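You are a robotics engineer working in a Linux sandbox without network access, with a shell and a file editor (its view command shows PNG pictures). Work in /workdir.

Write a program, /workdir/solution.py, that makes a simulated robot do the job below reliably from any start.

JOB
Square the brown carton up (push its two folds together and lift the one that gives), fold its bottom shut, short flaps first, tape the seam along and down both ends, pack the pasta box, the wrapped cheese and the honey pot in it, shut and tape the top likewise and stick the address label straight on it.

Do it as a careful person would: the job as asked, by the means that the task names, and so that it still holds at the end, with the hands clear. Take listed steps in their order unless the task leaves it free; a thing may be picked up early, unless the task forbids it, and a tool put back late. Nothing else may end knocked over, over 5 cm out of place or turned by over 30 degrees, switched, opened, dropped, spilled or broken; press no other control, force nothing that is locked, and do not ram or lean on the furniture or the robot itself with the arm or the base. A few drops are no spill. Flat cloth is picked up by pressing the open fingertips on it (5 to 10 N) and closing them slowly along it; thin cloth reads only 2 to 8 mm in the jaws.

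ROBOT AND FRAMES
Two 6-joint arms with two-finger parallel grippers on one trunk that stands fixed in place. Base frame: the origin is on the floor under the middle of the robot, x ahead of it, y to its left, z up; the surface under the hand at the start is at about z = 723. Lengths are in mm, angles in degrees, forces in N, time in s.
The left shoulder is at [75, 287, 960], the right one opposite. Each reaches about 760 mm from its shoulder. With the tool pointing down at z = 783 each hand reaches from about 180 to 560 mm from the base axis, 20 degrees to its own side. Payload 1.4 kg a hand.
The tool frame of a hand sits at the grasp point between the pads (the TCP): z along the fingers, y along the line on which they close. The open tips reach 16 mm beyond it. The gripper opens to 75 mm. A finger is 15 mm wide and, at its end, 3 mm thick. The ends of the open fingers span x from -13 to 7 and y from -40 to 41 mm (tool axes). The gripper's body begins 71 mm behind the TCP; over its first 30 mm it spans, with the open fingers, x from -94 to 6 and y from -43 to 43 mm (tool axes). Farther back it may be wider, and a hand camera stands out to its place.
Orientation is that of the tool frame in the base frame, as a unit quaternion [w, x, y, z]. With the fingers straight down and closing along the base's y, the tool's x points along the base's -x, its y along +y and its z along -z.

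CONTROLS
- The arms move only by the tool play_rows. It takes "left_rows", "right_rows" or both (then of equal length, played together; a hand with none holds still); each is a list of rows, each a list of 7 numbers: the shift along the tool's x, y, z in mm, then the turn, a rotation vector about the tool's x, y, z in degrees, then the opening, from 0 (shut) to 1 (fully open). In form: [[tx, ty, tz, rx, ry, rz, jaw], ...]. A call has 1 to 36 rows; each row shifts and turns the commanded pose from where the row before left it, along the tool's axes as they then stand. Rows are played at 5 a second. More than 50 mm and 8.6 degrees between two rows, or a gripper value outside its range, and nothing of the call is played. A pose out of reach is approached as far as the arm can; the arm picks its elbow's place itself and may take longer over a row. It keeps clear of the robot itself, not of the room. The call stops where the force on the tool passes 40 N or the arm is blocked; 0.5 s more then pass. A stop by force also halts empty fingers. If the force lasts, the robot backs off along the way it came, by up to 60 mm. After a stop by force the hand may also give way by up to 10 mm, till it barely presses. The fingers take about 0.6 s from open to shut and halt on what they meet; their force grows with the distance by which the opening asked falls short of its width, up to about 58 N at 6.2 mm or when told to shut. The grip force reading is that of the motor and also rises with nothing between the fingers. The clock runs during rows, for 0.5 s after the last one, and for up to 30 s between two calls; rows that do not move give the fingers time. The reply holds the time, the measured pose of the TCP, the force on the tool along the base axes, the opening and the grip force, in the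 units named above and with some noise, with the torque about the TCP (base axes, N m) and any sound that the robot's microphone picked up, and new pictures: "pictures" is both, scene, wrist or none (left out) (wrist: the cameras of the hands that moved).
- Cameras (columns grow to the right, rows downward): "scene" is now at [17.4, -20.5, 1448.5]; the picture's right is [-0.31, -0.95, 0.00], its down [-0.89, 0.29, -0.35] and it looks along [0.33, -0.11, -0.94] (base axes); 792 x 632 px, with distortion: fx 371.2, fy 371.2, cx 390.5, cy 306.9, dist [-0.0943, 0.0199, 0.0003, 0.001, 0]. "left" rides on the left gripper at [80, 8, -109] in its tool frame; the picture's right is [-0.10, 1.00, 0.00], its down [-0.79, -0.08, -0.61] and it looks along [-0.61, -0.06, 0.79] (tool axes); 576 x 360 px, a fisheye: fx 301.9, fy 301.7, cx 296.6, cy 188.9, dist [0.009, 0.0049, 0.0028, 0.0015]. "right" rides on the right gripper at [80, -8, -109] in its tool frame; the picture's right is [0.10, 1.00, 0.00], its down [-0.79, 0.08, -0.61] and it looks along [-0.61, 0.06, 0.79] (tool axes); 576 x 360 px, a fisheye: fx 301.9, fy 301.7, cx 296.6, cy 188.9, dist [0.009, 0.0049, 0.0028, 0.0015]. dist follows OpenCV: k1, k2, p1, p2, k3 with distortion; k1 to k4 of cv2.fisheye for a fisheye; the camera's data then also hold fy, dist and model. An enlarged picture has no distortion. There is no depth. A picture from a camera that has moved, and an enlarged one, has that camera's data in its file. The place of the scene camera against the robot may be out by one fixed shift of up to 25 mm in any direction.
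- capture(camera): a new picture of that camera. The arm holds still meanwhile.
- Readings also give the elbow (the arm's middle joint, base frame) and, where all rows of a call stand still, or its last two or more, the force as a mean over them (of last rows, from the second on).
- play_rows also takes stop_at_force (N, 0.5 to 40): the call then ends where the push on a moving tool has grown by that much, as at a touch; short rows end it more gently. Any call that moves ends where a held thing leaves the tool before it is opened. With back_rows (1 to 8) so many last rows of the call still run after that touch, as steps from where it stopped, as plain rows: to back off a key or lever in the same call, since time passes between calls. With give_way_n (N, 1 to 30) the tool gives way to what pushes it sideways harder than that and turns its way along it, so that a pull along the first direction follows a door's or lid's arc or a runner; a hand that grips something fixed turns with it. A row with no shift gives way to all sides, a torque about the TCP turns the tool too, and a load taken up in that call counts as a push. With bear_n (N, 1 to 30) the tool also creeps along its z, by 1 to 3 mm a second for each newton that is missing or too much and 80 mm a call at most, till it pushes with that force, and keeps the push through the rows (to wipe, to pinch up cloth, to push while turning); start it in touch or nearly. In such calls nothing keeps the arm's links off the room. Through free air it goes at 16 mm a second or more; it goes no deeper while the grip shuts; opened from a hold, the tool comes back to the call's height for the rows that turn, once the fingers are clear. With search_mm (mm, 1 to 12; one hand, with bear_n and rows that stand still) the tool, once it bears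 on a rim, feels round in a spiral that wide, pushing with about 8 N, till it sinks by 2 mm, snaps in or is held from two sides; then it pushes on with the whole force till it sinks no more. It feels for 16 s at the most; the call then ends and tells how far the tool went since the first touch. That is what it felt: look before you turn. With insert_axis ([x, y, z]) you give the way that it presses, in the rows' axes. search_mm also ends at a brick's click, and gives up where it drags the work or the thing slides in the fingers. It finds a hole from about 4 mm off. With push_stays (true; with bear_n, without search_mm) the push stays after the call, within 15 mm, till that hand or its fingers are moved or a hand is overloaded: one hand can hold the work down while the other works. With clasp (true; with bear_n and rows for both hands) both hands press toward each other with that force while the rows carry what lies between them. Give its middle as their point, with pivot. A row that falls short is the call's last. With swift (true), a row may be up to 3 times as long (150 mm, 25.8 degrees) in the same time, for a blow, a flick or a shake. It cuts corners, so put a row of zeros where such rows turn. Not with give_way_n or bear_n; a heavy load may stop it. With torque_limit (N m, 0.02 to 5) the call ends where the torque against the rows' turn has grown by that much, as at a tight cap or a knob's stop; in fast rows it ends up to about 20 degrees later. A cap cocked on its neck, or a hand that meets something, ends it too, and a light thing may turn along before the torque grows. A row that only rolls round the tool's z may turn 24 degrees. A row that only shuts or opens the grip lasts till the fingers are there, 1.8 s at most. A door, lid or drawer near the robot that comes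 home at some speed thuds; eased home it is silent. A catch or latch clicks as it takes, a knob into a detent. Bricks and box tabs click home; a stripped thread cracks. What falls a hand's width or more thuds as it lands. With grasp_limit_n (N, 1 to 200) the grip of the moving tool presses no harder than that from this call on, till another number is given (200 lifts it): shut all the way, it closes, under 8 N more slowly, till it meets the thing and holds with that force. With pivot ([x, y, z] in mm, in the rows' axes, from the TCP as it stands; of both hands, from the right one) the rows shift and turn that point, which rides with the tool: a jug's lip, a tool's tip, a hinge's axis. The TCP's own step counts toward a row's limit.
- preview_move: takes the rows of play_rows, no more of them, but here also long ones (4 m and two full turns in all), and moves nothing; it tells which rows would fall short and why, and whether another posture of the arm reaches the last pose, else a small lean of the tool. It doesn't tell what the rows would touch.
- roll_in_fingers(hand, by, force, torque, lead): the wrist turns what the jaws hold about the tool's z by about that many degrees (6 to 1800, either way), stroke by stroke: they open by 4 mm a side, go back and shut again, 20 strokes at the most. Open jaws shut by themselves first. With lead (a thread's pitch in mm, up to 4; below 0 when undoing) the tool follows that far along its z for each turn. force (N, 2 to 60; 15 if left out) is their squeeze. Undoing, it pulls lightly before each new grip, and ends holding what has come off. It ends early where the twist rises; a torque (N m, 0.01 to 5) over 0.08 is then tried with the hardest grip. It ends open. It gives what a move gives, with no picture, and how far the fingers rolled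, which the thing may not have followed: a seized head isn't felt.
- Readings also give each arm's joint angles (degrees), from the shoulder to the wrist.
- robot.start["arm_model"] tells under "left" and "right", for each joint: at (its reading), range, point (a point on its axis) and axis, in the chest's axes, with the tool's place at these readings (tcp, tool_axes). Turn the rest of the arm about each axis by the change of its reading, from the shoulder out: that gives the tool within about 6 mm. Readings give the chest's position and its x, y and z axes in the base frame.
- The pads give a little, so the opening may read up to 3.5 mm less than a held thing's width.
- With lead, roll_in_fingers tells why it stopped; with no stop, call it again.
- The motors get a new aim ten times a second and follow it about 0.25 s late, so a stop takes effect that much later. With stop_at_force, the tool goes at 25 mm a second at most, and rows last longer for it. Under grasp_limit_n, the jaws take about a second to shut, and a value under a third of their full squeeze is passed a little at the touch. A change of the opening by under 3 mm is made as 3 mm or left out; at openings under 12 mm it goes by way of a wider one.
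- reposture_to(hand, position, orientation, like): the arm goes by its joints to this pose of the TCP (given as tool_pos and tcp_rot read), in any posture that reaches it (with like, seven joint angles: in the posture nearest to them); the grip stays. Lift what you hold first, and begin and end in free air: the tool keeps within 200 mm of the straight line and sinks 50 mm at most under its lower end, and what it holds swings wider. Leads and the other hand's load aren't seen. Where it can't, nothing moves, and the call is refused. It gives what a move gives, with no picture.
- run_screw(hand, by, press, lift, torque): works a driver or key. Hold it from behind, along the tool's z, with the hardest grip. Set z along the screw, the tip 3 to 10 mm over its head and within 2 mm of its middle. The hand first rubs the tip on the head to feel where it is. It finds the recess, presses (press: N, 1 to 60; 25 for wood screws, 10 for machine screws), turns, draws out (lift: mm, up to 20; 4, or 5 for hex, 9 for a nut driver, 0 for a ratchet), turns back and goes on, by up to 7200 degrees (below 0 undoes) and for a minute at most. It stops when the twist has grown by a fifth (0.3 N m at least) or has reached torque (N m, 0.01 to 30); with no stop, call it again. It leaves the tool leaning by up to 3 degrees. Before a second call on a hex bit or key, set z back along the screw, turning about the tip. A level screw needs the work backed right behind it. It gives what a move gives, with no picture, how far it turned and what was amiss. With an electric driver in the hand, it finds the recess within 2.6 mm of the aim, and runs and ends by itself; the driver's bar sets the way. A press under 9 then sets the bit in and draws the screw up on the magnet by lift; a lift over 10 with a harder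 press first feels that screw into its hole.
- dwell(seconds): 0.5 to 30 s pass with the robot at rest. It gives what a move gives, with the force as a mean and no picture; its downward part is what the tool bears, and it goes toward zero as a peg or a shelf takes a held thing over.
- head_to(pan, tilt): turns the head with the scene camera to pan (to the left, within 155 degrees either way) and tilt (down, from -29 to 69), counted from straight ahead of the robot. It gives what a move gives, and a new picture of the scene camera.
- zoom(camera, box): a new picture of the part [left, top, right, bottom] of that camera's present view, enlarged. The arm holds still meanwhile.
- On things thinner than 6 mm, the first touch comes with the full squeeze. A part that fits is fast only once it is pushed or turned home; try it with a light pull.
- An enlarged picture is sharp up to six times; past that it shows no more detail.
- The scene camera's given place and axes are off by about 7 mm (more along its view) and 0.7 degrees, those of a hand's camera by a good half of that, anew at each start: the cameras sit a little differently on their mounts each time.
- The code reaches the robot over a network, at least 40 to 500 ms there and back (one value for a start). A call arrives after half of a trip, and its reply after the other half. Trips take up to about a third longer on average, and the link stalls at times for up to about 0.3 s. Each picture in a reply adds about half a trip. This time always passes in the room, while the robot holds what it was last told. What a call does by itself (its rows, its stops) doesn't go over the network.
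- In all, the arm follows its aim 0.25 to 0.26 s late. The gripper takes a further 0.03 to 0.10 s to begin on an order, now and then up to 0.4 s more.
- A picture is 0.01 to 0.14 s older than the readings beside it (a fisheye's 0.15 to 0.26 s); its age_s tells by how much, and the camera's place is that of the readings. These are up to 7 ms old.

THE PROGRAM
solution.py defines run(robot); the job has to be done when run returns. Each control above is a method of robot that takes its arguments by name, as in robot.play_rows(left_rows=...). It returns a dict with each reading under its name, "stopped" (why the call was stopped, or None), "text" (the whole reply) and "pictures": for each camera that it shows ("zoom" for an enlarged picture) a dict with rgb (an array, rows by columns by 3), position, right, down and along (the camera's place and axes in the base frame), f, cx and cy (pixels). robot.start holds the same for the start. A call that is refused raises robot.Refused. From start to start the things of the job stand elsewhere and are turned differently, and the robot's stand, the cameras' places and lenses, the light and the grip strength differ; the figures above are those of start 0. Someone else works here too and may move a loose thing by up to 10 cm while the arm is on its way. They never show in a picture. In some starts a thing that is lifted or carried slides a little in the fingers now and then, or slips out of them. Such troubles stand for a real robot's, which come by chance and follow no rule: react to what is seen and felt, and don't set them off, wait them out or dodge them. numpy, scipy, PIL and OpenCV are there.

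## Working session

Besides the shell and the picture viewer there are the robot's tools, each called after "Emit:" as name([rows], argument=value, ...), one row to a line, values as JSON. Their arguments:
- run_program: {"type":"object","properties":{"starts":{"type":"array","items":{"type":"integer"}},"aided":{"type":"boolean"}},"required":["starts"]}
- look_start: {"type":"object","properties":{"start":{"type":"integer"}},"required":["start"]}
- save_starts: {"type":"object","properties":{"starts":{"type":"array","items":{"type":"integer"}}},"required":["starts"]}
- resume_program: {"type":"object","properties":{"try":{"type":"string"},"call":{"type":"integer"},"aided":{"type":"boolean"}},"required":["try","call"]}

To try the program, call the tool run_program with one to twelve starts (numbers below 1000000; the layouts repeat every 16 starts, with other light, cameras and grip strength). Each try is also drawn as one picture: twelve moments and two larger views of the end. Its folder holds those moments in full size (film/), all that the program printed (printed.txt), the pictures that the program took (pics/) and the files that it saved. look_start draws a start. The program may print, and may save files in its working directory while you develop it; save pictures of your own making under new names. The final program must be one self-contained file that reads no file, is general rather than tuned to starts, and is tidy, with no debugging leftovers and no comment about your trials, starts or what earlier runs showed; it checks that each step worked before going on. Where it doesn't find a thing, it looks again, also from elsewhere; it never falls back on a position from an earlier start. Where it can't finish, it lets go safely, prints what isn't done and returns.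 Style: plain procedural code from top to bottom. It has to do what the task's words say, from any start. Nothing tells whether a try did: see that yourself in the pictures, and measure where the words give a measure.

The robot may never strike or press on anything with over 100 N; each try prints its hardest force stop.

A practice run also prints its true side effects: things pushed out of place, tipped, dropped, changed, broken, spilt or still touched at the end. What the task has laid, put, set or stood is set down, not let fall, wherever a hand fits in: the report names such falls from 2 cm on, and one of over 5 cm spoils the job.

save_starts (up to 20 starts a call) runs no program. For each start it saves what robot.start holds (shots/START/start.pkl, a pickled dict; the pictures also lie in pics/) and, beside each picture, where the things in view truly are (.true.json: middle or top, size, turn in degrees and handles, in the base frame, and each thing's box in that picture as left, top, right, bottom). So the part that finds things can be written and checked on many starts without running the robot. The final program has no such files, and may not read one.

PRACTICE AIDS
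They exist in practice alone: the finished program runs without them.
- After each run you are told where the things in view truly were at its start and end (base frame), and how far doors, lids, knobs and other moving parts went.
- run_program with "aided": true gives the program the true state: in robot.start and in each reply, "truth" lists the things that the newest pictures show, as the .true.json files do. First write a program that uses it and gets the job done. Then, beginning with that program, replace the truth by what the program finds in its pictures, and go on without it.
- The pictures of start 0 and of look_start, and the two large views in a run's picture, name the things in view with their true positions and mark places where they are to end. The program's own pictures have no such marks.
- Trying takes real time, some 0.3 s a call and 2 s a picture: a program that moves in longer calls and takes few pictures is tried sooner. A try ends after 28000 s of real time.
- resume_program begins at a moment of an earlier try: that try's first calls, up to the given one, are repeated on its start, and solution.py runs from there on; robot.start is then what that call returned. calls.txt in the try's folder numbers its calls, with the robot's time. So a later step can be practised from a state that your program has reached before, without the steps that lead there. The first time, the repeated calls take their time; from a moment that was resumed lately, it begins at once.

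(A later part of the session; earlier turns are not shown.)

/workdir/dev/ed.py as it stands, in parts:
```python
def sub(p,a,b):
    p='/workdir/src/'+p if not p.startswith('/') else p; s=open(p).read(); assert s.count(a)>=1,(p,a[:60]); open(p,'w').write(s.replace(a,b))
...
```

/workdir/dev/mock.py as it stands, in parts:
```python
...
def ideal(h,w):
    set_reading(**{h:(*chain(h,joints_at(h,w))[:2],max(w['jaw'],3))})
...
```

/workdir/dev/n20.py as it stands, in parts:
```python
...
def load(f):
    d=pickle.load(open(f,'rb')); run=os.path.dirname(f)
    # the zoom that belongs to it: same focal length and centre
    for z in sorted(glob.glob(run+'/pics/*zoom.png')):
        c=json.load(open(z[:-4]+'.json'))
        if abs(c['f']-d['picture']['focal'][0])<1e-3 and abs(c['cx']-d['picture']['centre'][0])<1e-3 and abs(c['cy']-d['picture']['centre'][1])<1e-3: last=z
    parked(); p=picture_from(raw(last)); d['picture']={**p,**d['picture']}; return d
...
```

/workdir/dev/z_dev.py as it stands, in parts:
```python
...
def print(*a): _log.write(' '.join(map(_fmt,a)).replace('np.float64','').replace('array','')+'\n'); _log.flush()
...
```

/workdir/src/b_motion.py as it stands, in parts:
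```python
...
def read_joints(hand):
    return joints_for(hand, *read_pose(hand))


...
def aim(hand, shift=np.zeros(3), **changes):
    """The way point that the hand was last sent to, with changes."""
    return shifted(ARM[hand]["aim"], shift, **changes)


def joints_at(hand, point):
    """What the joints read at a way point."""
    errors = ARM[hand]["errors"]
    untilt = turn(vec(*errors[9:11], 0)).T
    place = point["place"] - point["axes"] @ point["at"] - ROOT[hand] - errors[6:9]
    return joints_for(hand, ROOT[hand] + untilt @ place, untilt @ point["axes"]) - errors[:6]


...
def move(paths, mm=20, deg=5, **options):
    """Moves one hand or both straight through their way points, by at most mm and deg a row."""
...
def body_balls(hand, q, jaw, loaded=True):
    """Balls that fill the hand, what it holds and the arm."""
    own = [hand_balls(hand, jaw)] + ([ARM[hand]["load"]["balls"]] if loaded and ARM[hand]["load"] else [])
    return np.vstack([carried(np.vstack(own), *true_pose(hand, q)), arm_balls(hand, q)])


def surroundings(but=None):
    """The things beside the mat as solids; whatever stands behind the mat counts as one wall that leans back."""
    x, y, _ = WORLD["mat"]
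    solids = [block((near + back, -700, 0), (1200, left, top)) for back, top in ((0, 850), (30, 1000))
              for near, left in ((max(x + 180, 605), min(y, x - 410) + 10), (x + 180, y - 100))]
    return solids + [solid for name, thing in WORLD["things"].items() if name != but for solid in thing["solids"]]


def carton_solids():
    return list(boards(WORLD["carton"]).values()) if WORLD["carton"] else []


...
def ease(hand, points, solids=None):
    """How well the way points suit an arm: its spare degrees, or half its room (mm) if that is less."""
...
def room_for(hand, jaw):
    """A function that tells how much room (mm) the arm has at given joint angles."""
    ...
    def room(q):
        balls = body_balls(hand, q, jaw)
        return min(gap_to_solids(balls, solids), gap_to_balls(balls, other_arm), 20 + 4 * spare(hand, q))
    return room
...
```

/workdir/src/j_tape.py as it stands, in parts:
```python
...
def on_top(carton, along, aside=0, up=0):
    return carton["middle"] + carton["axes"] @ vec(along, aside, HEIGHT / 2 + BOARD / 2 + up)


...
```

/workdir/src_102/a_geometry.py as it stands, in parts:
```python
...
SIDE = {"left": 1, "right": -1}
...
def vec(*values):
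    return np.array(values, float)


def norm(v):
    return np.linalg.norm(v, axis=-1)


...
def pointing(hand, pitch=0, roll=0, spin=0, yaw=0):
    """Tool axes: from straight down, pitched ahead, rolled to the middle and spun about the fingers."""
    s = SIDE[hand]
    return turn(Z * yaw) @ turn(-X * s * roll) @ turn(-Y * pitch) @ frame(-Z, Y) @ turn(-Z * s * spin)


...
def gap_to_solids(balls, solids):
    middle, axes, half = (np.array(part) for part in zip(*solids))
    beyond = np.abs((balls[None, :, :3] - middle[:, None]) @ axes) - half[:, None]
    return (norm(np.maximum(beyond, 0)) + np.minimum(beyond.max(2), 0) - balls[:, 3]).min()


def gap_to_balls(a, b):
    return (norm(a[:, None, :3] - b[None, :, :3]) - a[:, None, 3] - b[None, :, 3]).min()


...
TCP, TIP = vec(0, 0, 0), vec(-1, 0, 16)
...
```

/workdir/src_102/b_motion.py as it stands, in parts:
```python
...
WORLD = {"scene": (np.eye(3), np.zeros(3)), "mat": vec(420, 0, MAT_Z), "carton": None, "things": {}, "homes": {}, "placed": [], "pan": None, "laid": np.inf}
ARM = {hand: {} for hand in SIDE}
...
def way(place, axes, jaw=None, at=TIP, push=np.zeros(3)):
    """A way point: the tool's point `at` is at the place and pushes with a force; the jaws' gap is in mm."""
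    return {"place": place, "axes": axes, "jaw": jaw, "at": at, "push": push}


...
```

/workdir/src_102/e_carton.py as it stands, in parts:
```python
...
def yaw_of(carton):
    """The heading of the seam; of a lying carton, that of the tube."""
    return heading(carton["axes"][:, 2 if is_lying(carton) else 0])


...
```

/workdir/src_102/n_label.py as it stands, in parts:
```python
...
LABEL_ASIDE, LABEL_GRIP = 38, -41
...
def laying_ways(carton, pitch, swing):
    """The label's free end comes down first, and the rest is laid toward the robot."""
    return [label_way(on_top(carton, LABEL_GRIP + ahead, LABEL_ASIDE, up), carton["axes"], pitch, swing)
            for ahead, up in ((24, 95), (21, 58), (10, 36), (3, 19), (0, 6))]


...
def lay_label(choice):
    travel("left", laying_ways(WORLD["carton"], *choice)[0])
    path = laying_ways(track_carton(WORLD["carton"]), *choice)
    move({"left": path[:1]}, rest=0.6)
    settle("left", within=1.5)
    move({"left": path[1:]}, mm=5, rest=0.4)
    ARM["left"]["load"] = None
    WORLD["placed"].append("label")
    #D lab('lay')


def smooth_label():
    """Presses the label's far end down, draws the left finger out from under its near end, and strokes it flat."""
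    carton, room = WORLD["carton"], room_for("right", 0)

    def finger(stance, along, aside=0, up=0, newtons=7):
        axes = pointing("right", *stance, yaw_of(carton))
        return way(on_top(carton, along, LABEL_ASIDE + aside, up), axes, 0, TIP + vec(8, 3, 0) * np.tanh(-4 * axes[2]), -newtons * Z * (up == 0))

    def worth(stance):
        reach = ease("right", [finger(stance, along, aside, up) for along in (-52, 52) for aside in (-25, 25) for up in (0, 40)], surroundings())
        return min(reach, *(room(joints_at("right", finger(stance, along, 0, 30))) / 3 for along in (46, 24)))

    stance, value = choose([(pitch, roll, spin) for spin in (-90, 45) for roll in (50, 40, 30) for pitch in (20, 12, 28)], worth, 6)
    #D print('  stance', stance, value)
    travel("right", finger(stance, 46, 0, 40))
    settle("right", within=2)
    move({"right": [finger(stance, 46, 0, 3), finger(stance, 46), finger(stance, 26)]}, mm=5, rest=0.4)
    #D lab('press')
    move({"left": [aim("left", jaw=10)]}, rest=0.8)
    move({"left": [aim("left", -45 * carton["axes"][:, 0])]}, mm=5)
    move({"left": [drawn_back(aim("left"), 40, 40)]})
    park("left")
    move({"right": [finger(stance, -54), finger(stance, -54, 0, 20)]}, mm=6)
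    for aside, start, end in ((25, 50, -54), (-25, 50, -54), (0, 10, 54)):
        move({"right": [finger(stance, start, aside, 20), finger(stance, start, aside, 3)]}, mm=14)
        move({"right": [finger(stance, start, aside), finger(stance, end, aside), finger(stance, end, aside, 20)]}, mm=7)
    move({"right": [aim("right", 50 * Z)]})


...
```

```bash
cd /workdir && grep -l "meet the other arm" runs/*/log.txt | tail -12; cat > dev/n47.py <<'E'
exec(open('/workdir/dev/mock.py').read())
for run,pitch0 in (('102_start15',62),('102_start14',62),('102_start9',68),('102_start5',68)):
    S=pickle.load(open(f'/workdir/runs/{run}/mark_tape_top.pkl','rb')); WORLD.update(S['WORLD']); [ARM[h].update(S['ARM'][h]) for h in SIDE]
    carton=WORLD['carton']; w=laying_ways(carton,pitch0,0)[-1]; ideal('left',w); ideal('right',ARM['right']['aim'])
    def finger(stance, along, aside=0, up=0, newtons=7):
        axes = pointing("right", *stance, yaw_of(carton))
        return way(on_top(carton, along, LABEL_ASIDE + aside, up), axes, 0, TIP + vec(8, 3, 0) * np.tanh(-4 * axes[2]), -newtons * Z * (up == 0))
    B=body_balls('left',read_joints('left'),0); print(run,carton['middle'],yaw_of(carton))
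    for st in [(p,r,s) for s in(-90,-70) for r in (62,50) for p in (4,12,20,28)]:
        W=[finger(st, along, aside, up) for along in (-52, 52) for aside in (-25, 25) for up in (0, 40)]
        o=[]
        for al,up in((46,40),(46,0),(24,0)):
            A=body_balls('right',joints_at('right',finger(st,al,0,up)),0); G=norm(A[:,None,:3]-B[None,:,:3])-A[:,None,3]-B[None,:,3]; i,j=np.unravel_index(G.argmin(),G.shape)
            G2=G[:17][:,:17].min(); o.append('%.0f(%d,%d) body %.0f'%(G.min(),i,j,G2))
        print('  ',st,'spare %.0f room %.0f carton %.0f'%(ease('right',W),2*ease('right',W,surroundings()),min(gap_to_solids(body_balls('right',joints_at('right',w),0)[:17],carton_solids()) for w in W)),o)
E
python3 dev/n47.py | head -40
```

```text
runs/013_start10/log.txt
runs/031_start10/log.txt
runs/102_start15/log.txt
102_start15 [511.6  57.3 776. ] 18.897982481848913
   (4, 62, -90) spare -12 room -24 carton -10 ['64(20,20) body 70', '58(45,51) body 76', '54(22,20) body 71']
   (12, 62, -90) spare 8 room -17 carton -12 ['78(18,30) body 82', '68(18,26) body 79', '49(16,30) body 58']
   (20, 62, -90) spare 34 room 1 carton -15 ['65(18,30) body 69', '53(49,51) body 67', '36(10,30) body 45']
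   (28, 62, -90) spare 44 room 20 carton -21 ['45(49,51) body 57', '22(49,51) body 48', '7(49,51) body 27']
   (4, 50, -90) spare -12 room -24 carton 9 ['48(20,20) body 58', '44(22,20) body 61', '43(22,20) body 60']
   (12, 50, -90) spare -12 room -24 carton 8 ['70(41,51) body 80', '66(18,26) body 80', '46(18,30) body 58']
   (20, 50, -90) spare 19 room 2 carton 5 ['69(18,30) body 72', '52(18,26) body 68', '34(18,30) body 46']
   (28, 50, -90) spare 38 room 20 carton -0 ['56(18,30) body 60', '35(49,51) body 56', '20(49,51) body 34']
   (4, 62, -70) spare -12 room -24 carton -13 ['51(20,20) body 63', '46(22,20) body 67', '45(22,20) body 67']
   (12, 62, -70) spare -12 room -24 carton -18 ['83(18,30) body 88', '68(45,51) body 86', '49(18,30) body 64']
   (20, 62, -70) spare 26 room 12 carton -23 ['70(18,30) body 75', '55(18,26) body 73', '36(18,30) body 52']
   (28, 62, -70) spare 42 room 29 carton -14 ['56(49,51) body 62', '36(49,51) body 61', '20(49,51) body 40']
   (4, 50, -70) spare -12 room -24 carton 7 ['36(20,20) body 52', '33(22,20) body 53', '31(22,20) body 51']
   (12, 50, -70) spare -12 room -24 carton 3 ['69(18,14) body 74', '57(45,51) body 75', '49(18,30) body 63']
   (20, 50, -70) spare 6 room 12 carton -1 ['72(0,36) body 75', '54(18,26) body 73', '36(18,30) body 51']
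   (28, 50, -70) spare 31 room 42 carton -8 ['55(0,36) body 60', '42(18,26) body 62', '24(18,30) body 41']
102_start14 [509.7  47.2 776. ] 13.325797461733801
   (4, 62, -90) spare -4 room -10 carton -10 ['87(20,20) body 94', '74(24,20) body 93', '54(22,20) body 71']
   (12, 62, -90) spare 31 room 9 carton -12 ['78(18,30) body 82', '60(49,51) body 79', '44(49,51) body 58']
   (20, 62, -90) spare 42 room 23 carton -15 ['56(49,51) body 69', '31(49,51) body 67', '18(49,51) body 45']
   (28, 62, -90) spare 49 room 38 carton -21 ['31(49,51) body 57', '5(49,51) body 48', '-5(49,51) body 27']
   (4, 50, -90) spare -12 room -25 carton 9 ['75(20,20) body 86', '65(45,51) body 89', '53(24,20) body 71']
   (12, 50, -90) spare 10 room 10 carton 8 ['82(18,30) body 85', '66(18,26) body 80', '46(18,30) body 58']
   (20, 50, -90) spare 33 room 24 carton 5 ['69(18,30) body 72', '46(49,51) body 68', '33(49,51) body 46']
   (28, 50, -90) spare 46 room 39 carton -0 ['52(49,51) body 60', '18(49,51) body 56', '8(49,51) body 34']
   (4, 62, -70) spare -12 room -25 carton -13 ['84(20,20) body 97', '73(45,51) body 98', '55(22,20) body 77']
   (12, 62, -70) spare 22 room 13 carton -18 ['83(18,30) body 88', '68(18,26) body 86', '49(18,30) body 64']
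   (20, 62, -70) spare 41 room 25 carton -23 ['66(49,51) body 75', '43(49,51) body 73', '29(49,51) body 52']
   (28, 62, -70) spare 48 room 35 carton -14 ['41(49,51) body 62', '16(49,51) body 61', '5(49,51) body 40']
   (4, 50, -70) spare -12 room -25 carton 8 ['63(20,20) body 80', '60(24,20) body 81', '55(24,20) body 76']
   (12, 50, -70) spare -12 room -25 carton 4 ['87(18,14) body 91', '67(18,26) body 85', '49(18,30) body 63']
   (20, 50, -70) spare 26 room 39 carton -1 ['72(0,36) body 75', '54(18,26) body 73', '36(18,30) body 51']
   (28, 50, -70) spare 42 room 47 carton -8 ['55(0,36) body 60', '30(49,51) body 62', '18(49,51) body 41']
102_start9 [509.5  51.5 776. ] 10.865120371355687
   (4, 62, -90) spare -12 room -25 carton -10 ['88(20,20) body 103', '74(24,20) body 100', '54(22,20) body 79']
   (12, 62, -90) spare 26 room 51 carton -11 ['83(18,30) body 90', '69(28,20) body 88', '50(24,20) body 66']
   (20, 62, -90) spare 42 room 76 carton -15 ['71(18,30) body 78', '57(18,26) body 75', '40(18,30) body 53']
   (28, 62, -90) spare 50 room 78 carton -21 ['58(18,30) body 65', '43(49,51) body 57', '26(10,30) body 37']
   (4, 50, -90) spare -12 room -25 carton 9 ['70(20,20) body 89', '65(24,20) body 90', '54(24,20) body 78']
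```

```bash
cd /workdir && python3 - <<'E'
exec(open('dev/ed.py').read())
sub('b_motion.py','gap_to_balls(balls, other_arm), 20','gap_to_balls(balls, other_arm) - 15, 20')
f='n_label.py'
sub(f,'''    ARM["left"]["load"] = None
    WORLD["placed"].append("label")
''','''    ARM["left"]["load"]["balls"] = np.zeros((0, 4))
''')
sub(f,'''        reach = ease("right", [finger(stance, along, aside, up) for along in (-52, 52) for aside in (-25, 25) for up in (0, 40)], surroundings())
        return min(reach, *(room(joints_at("right", finger(stance, along, 0, 30))) / 3 for along in (46, 24)))
''','''        strokes = [finger(stance, along, aside, up) for along in (-52, 52) for aside in (-25, 25) for up in (0, 40)]
        pressing = [body_balls("right", joints_at("right", finger(stance, along)), 0) for along in (46, 24)]
        return min(ease("right", strokes), ease("right", strokes, surroundings()) + 5, gap_to_balls(np.vstack(pressing), left_arm) / 5)
''')
sub(f,'''    carton, room = WORLD["carton"], room_for("right", 0)
''','''    carton, left_arm = WORLD["carton"], body_balls("left", read_joints("left"), 0)
''')
sub(f,'for spin in (-90, 45) for roll in (50, 40, 30) for pitch in (20, 12, 28)], worth, 6)','for spin in (-90, -80) for roll in (50, 43) for pitch in (20, 16, 24, 12)], worth, 6)')
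sub(f,'''    move({"left": [aim("left", jaw=10)]}, rest=0.8)
''','''    move({"left": [aim("left", jaw=10)]}, rest=0.8)
    ARM["left"]["load"] = None
    WORLD["placed"].append("label")
''')
E
sed -n '/MARK survey/,$p' runs/102_start0/log.txt | cut -c1-200 | head -24; echo; sed -n '/MARK survey/,/MARK square_up/p' runs/102_start17/log.txt | cut -c1-170 | head -70
```

```text
MARK survey 63 t 125 17:36
  flat [ 358.1 -118. ] -0.2 0.91 1.00 158
  folds -25 {'left': (([10., 15.,  0.]), 8), 'right': (([20., 15.,  0.]), 8)}
  flat [ 358.1 -117.9] -0.2 0.92 0.93 150
  sq #76 -0.5 2 7 [-5.  4. -3.] [-4. 13. -0.] 399.2 [-3. -0.  2.] | [ 356. -108.  730.] yaw 89 wall 2 B 0 -0 0 0 T 0 -0 0 0
  sq #78 -0.5 2 29 [-4. -0. -2.] [-8. 18. -0.] 389.6 [ -0. -19.   2.] | [ 356. -108.  730.] yaw 89 wall 2 B 0 -0 0 0 T 0 -0 0 0
  sq #80 -0.5 10 29 [-4. -0. -2.] [-8. 19. -1.] 388.0 [  1. -26.  -1.] | [ 356. -107.  740.] yaw 89 wall 10 B 0 -0 0 0 T 0 -0 0 0
  sq #82 -0.5 27 12 [-5.  3. -3.] [-5. 13. -2.] 388.0 [  0. -10.  -3.] | [ 356. -101.  762.] yaw 89 wall 26 B 0 -0 0 0 T 0 -0 0 0
  open #84 [-5.  3. -3.] [-5.  9. -3.] [-3. -8. -1.] | [357. -47. 806.] yaw 88 wall 79 B 0 -0 0 0 T 0 -0 0 0
  TEXT 85 stopped in row 13 (right hand): the force on the tool passed its limit at 40 N (the readings are from after the stop); the commanded pose is now the measured on
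RETRY square_up 85 stopped in row 13 (right hand): the force on the tool passed its limit at 40 N (the readings are from after th
  fail #86 | [400. -64. 806.] yaw 78 wall 83 B 0 -0 0 0 T 0 -0 0 0
Trouble while square_up: stopped in row 13 (right hand): the force on the tool passed its limit at 40 N (the readings are from after the stop); the commanded pose is now the measured one.
  carton #96 [ 363. -147.  794.] yaw -12 sh -33 [ 1.  6. 16. -0.] 0.26 0.39 c1.00 | [ 386. -123.  765.] yaw 78 wall 28 B 0 -0 0 0 T 0 -0 0 0
RETRY square_up 96 the carton is not as it should be
  fail #97 | [ 386. -123.  765.] yaw 78 wall 28 B 0 -0 0 0 T 0 -0 0 0
Trouble while square_up: the carton is not as it should be.
  carton #103 [355.  46. 848.] yaw -89 sh -0 [46. 43. -7. 26.] 0.26 0.38 c1.00 | [ 386. -123.  765.] yaw 78 wall 28 B 0 -0 0 0 T 0 -0 0 0
RETRY square_up 103 the carton is not as it should be
  fail #104 | [ 386. -123.  765.] yaw 78 wall 28 B 0 -0 0 0 T 0 -0 0 0
Trouble while square_up: the carton is not as it should be.
  carton #110 [ 362. -148.  795.] yaw -12 sh -32 [ 1.  3. 16. -0.] 0.28 0.34 c1.00 | [ 386. -123.  765.] yaw 78 wall 28 B 0 -0 0 0 T 0 -0 0 0
RETRY square_up 110 the carton is not as it should be
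  fail #111 | [ 386. -123.  765.] yaw 78 wall 28 B 0 -0 0 0 T 0 -0 0 0

MARK survey 63 t 128 17:35
  flat [ 381.2 -106.9] 19.4 0.87 0.66 158
  folds 40 {'left': (([10., 25.,  0.]), 25), 'right': (([10., 15.,  0.]), 3)}
  flat [366.2 -87.8] 26.8 0.83 0.43 158
  folds 10 {'left': (([-10.,  25.,   0.]), 17), 'right': (([10., 15.,  0.]), 8)}
  flat [366.1 -87.6] 26.8 0.83 0.41 152
  sq #83 -0.5 2 7 [-3.  3.  0.] [-8.  8. -1.] 400.8 [ 9. -6. -3.] | [356. -84. 730.] yaw -64 wall 2 B 0 -0 0 0 T 0 -0 0 0
  TEXT 84 stopped in row 8 (left hand): the force on the tool passed its limit at 40 N (the readings are from after the stop); the commanded pose is now the measured one
RETRY square_up 84 stopped in row 8 (left hand): the force on the tool passed its limit at 40 N (the readings are from after the 
  fail #85 | [357. -88. 730.] yaw -64 wall 2 B 0 -0 0 0 T 0 -0 0 0
Trouble while square_up: stopped in row 8 (left hand): the force on the tool passed its limit at 40 N (the readings are from after the stop); the commanded pose is now th
  flat [365.2 -87.8] 25.2 0.83 0.48 158
  folds 10 {'left': (([ 0., 25.,  0.]), 8), 'right': (([ 0., 15.,  0.]), 9)}
  flat [365.2 -87.8] 25.2 0.82 0.40 149
  sq #108 -0.5 2 7 [-5.  4. -1.] [-9. 10. -2.] 401.5 [-2. -4. -0.] | [355. -82. 730.] yaw -64 wall 2 B 0 -0 -0 0 T 0 -0 0 0
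  sq #110 -0.5 2 29 [-2.  2.  1.] [-21.  14.  -3.] 388.8 [ 15. -22.  -2.] | [351. -82. 730.] yaw -66 wall 2 B 0 -0 0 0 T 0 -0 0 0
  sq #112 -0.5 10 29 [-2.  2.  1.] [-20.  13.  -6.] 388.8 [ 11. -22.  -3.] | [350. -82. 738.] yaw -66 wall 2 B 0 -0 -0 0 T 0 -0 0 0
  sq #114 -0.5 27 12 [-5.  4. -1.] [-2.  4. -5.] 397.8 [  5. -10.  -2.] | [356. -78. 762.] yaw -64 wall 2 B 0 -0 -0 0 T 0 -0 0 0
  sq #116 -0.5 8 5 [-5.  5. -1.] [-12.   6.   0.] 403.1 [-7. -2.  2.] | [353. -82. 740.] yaw -65 wall 2 B 0 -0 -0 0 T 0 -0 0 0
  flat [364.  -86.2] 23.6 0.80 0.42 147
  folds 10 {'left': (([ 0., 25.,  0.]), 9), 'right': (([ 0., 15.,  0.]), 7)}
  flat [364. -86.] 23.6 0.81 0.40 148
  sq #130 -2 2 7 [-5.  4. -1.] [-11.   8.  -1.] 401.4 [ 5. -6. -4.] | [352. -82. 730.] yaw -67 wall 2 B 0 -0 -0 0 T 0 -0 0 0
  sq #132 -2 2 29 [-2.  1.  0.] [-19.  14.  -0.] 389.5 [  4. -22.   0.] | [350. -81. 730.] yaw -68 wall 2 B 0 -0 -0 0 T 0 -0 0 0
  sq #134 -2 10 29 [-2.  1.  0.] [-20.  12.  -3.] 389.4 [ 14. -22.  -2.] | [349. -81. 740.] yaw -68 wall 2 B 0 -0 -0 0 T 0 -0 0 0
  sq #136 -2 27 12 [-5.  3. -1.] [-1.  4. -4.] 397.9 [  5. -11.  -2.] | [354. -76. 762.] yaw -66 wall 2 B 0 -0 -0 0 T 0 -0 0 0
  sq #138 -2 8 5 [-5.  4. -1.] [-9.  7.  3.] 402.9 [-1. -1.  2.] | [353. -81. 741.] yaw -67 wall 2 B 0 -0 -0 0 T 0 -0 0 0
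  flat [363.7 -84.6] 21.9 0.83 0.38 147
  folds 25 {'left': (([ 0., 25.,  0.]), 18), 'right': (([ 0., 15.,  0.]), 10)}
  flat [363.7 -84.6] 21.9 0.82 0.47 150
  sq #153 -3.5 2 7 [ 3.  1. -0.] [-4.  6. -1.] 400.5 [ 5. -5. -2.] | [356. -85. 730.] yaw -68 wall 2 B 0 -0 0 0 T 0 -0 0 0
  sq #155 -3.5 2 29 [ 6. -3.  2.] [-10.  12.  -1.] 388.7 [  7. -24.   1.] | [354. -85. 730.] yaw -68 wall 2 B 0 -0 0 0 T 0 -0 0 0
  sq #157 -3.5 10 29 [ 6. -2.  2.] [-11.  10.  -5.] 388.7 [ 11. -24.  -3.] | [354. -85. 738.] yaw -69 wall 2 B 0 -0 0 0 T 0 -0 0 0
  sq #159 -3.5 27 12 [ 4.  2. -1.] [-0.  1. -3.] 396.7 [ 12. -11.  -0.] | [355. -80. 762.] yaw -68 wall 2 B 0 -0 0 0 T 0 -0 0 0
  sq #161 -3.5 8 5 [ 3.  3. -1.] [-7.  4.  1.] 402.1 [ 2. -1.  1.] | [354. -84. 739.] yaw -69 wall 2 B 0 -0 0 0 T 0 -0 0 0
  flat [362.9 -83.3] 21.4 0.82 0.43 149
  folds 25 {'left': (([ 0., 25.,  0.]), 18), 'right': (([ 0., 15.,  0.]), 10)}
  flat [362.7 -83.2] 21.4 0.81 0.48 150
  sq #175 -5 2 7 [-4.  3. -1.] [-8. 10. -0.] 400.5 [10. -3. -3.] | [352. -80. 730.] yaw -69 wall 2 B 0 -0 0 0 T 0 -0 0 0
  sq #177 -5 2 29 [-2.  1. -0.] [-18.  15.   1.] 389.1 [  2. -21.   1.] | [348. -78. 730.] yaw -70 wall 2 B 0 -0 0 0 T 0 -0 0 0
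  sq #179 -5 10 29 [-2.  1. -0.] [-17.  15.  -3.] 388.2 [  9. -25.  -3.] | [348. -78. 740.] yaw -70 wall 2 B 0 -0 0 0 T 0 -0 0 0
  sq #181 -5 27 12 [-4.  3. -1.] [ 0.  5. -2.] 396.6 [  3. -10.  -1.] | [354. -74. 763.] yaw -68 wall 2 B 0 -0 0 0 T 0 -0 0 0
  sq #183 -5 8 5 [-4.  3. -1.] [-7.  8.  3.] 401.9 [-1. -1.  2.] | [352. -79. 740.] yaw -69 wall 2 B 0 -0 0 0 T 0 -0 0 0
  flat [362.3 -81.4] 20.2 0.82 0.45 150
  folds 25 {'left': (([10., 25.,  0.]), 8), 'right': (([ 0., 15.,  0.]), 8)}
  flat [362.4 -81.3] 20.2 0.81 0.43 150
  sq #197 -1.2 2 7 [-7.  5. -1.] [-11.  11.  -3.] 401.3 [ 9. -4. -3.] | [351. -74. 730.] yaw -70 wall 2 B 0 -0 0 0 T 0 -0 0 0
  TEXT 198 stopped in row 6 (left hand): the force on the tool passed its limit at 42 N (the readings are from after the stop); the commanded pose is now the measured one
RETRY square_up 198 stopped in row 6 (left hand): the force on the tool passed its limit at 42 N (the readings are from after the 
  fail #199 | [351. -74. 730.] yaw -70 wall 2 B 0 -0 0 0 T 0 -0 0 0
Trouble while square_up: stopped in row 6 (left hand): the force on the tool passed its limit at 42 N (the readings are from after the stop); the commanded pose is now th
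  flat [361.1 -75.5] 19.7 0.82 0.58 158
  folds -40 {'left': (([-10.,  25.,   0.]), 8), 'right': (([30., 15.,  0.]), 7)}
  flat [361.  -75.4] 19.7 0.83 0.59 150
  TEXT 213 left hand out of reach, approached as far as the arm can: row 2 (row 2: the arm would meet the robot's body; short by 5.0 mm and 1.0 degrees)
  TEXT 214 left hand out of reach, approached as far as the arm can: row 1 (row 1: the arm would meet the robot's body; short by 10.0 mm and 2.0 degrees)
  TEXT 215 left hand out of reach, approached as far as the arm can: row 1 (row 1: the arm would meet the robot's body; short by 10.0 mm and 2.0 degrees)
  TEXT 216 left hand out of reach, approached as far as the arm can: row 1 (row 1: the arm would meet the robot's body; short by 10.0 mm and 2.0 degrees)
  TEXT 217 left hand out of reach, approached as far as the arm can: row 1 (row 1: the arm would meet the robot's body; short by 10.0 mm and 2.0 degrees)
  TEXT 218 left hand out of reach, approached as far as the arm can: row 1 (row 1: the arm would meet the robot's body; short by 11.0 mm and 2.0 degrees)
  TEXT 221 left hand out of reach, approached as far as the arm can: row 1 (row 1: the arm would meet the robot's body; short by 10.0 mm and 2.0 degrees)
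  sq #223 -0.5 2 7 [-1.  1.  1.] [-3.  7. -1.] 402.1 [ 5. -8. -2.] | [353. -74. 730.] yaw -71 wall 2 B 0 -0 0 0 T 0 -0 0 0
  sq #225 -0.5 2 29 [ 2. -1.  2.] [-13.  12.  -4.] 390.2 [  6. -21.   5.] | [352. -74. 730.] yaw -71 wall 2 B 0 -0 0 0 T 0 -0 0 0
  sq #227 -0.5 10 29 [ 2. -1.  2.] [-14.  12.  -6.] 388.9 [ 10. -25.  -1.] | [350. -73. 739.] yaw -71 wall 9 B 0 -0 0 0 T 0 -0 0 0
  sq #229 -0.5 27 12 [-1.  1.  1.] [-6.  7. -3.] 389.4 [  6. -11.   0.] | [350. -67. 762.] yaw -71 wall 26 B 0 -0 0 0 T 0 -0 0 0
  open #231 [-1.  1.  1.] [-7. 17.  0.] [ 4. -3.  2.] | [330.  -8. 808.] yaw -70 wall 86 B 0 -0 0 0 T 0 -0 0 0
  carried #233 [450. -80. 723.] [ -2. -24.  12.] [ 9. 22.  1.] [-7. -1.  3.] -9.2 229.3 | [ 482. -103.  818.] yaw 81 wall 101 B 0 -0 0 0 T 0 -0 0 0
  alone #237 [ 5. 24.  0.] [-4.  1. 10.] | [ 481. -108.  806.] yaw 82 wall 91 B 0 -0 0 0 T 0 -0 2 0
  leant #240 132 [ 0.  2. -6.] [-0.  4. 13.] | [488. -55. 783.] yaw 82 wall 135 B 0 -0 0 0 T 0 -0 1 0
  carton #244 [ 485. -121.  807.] yaw -8 sh -5 [-1.  2. -1.  0.] 0.73 0.73 c1.00 | [ 479. -120.  806.] yaw 82 wall 83 B 0 -0 0 0 T 0 -0 1 0
```

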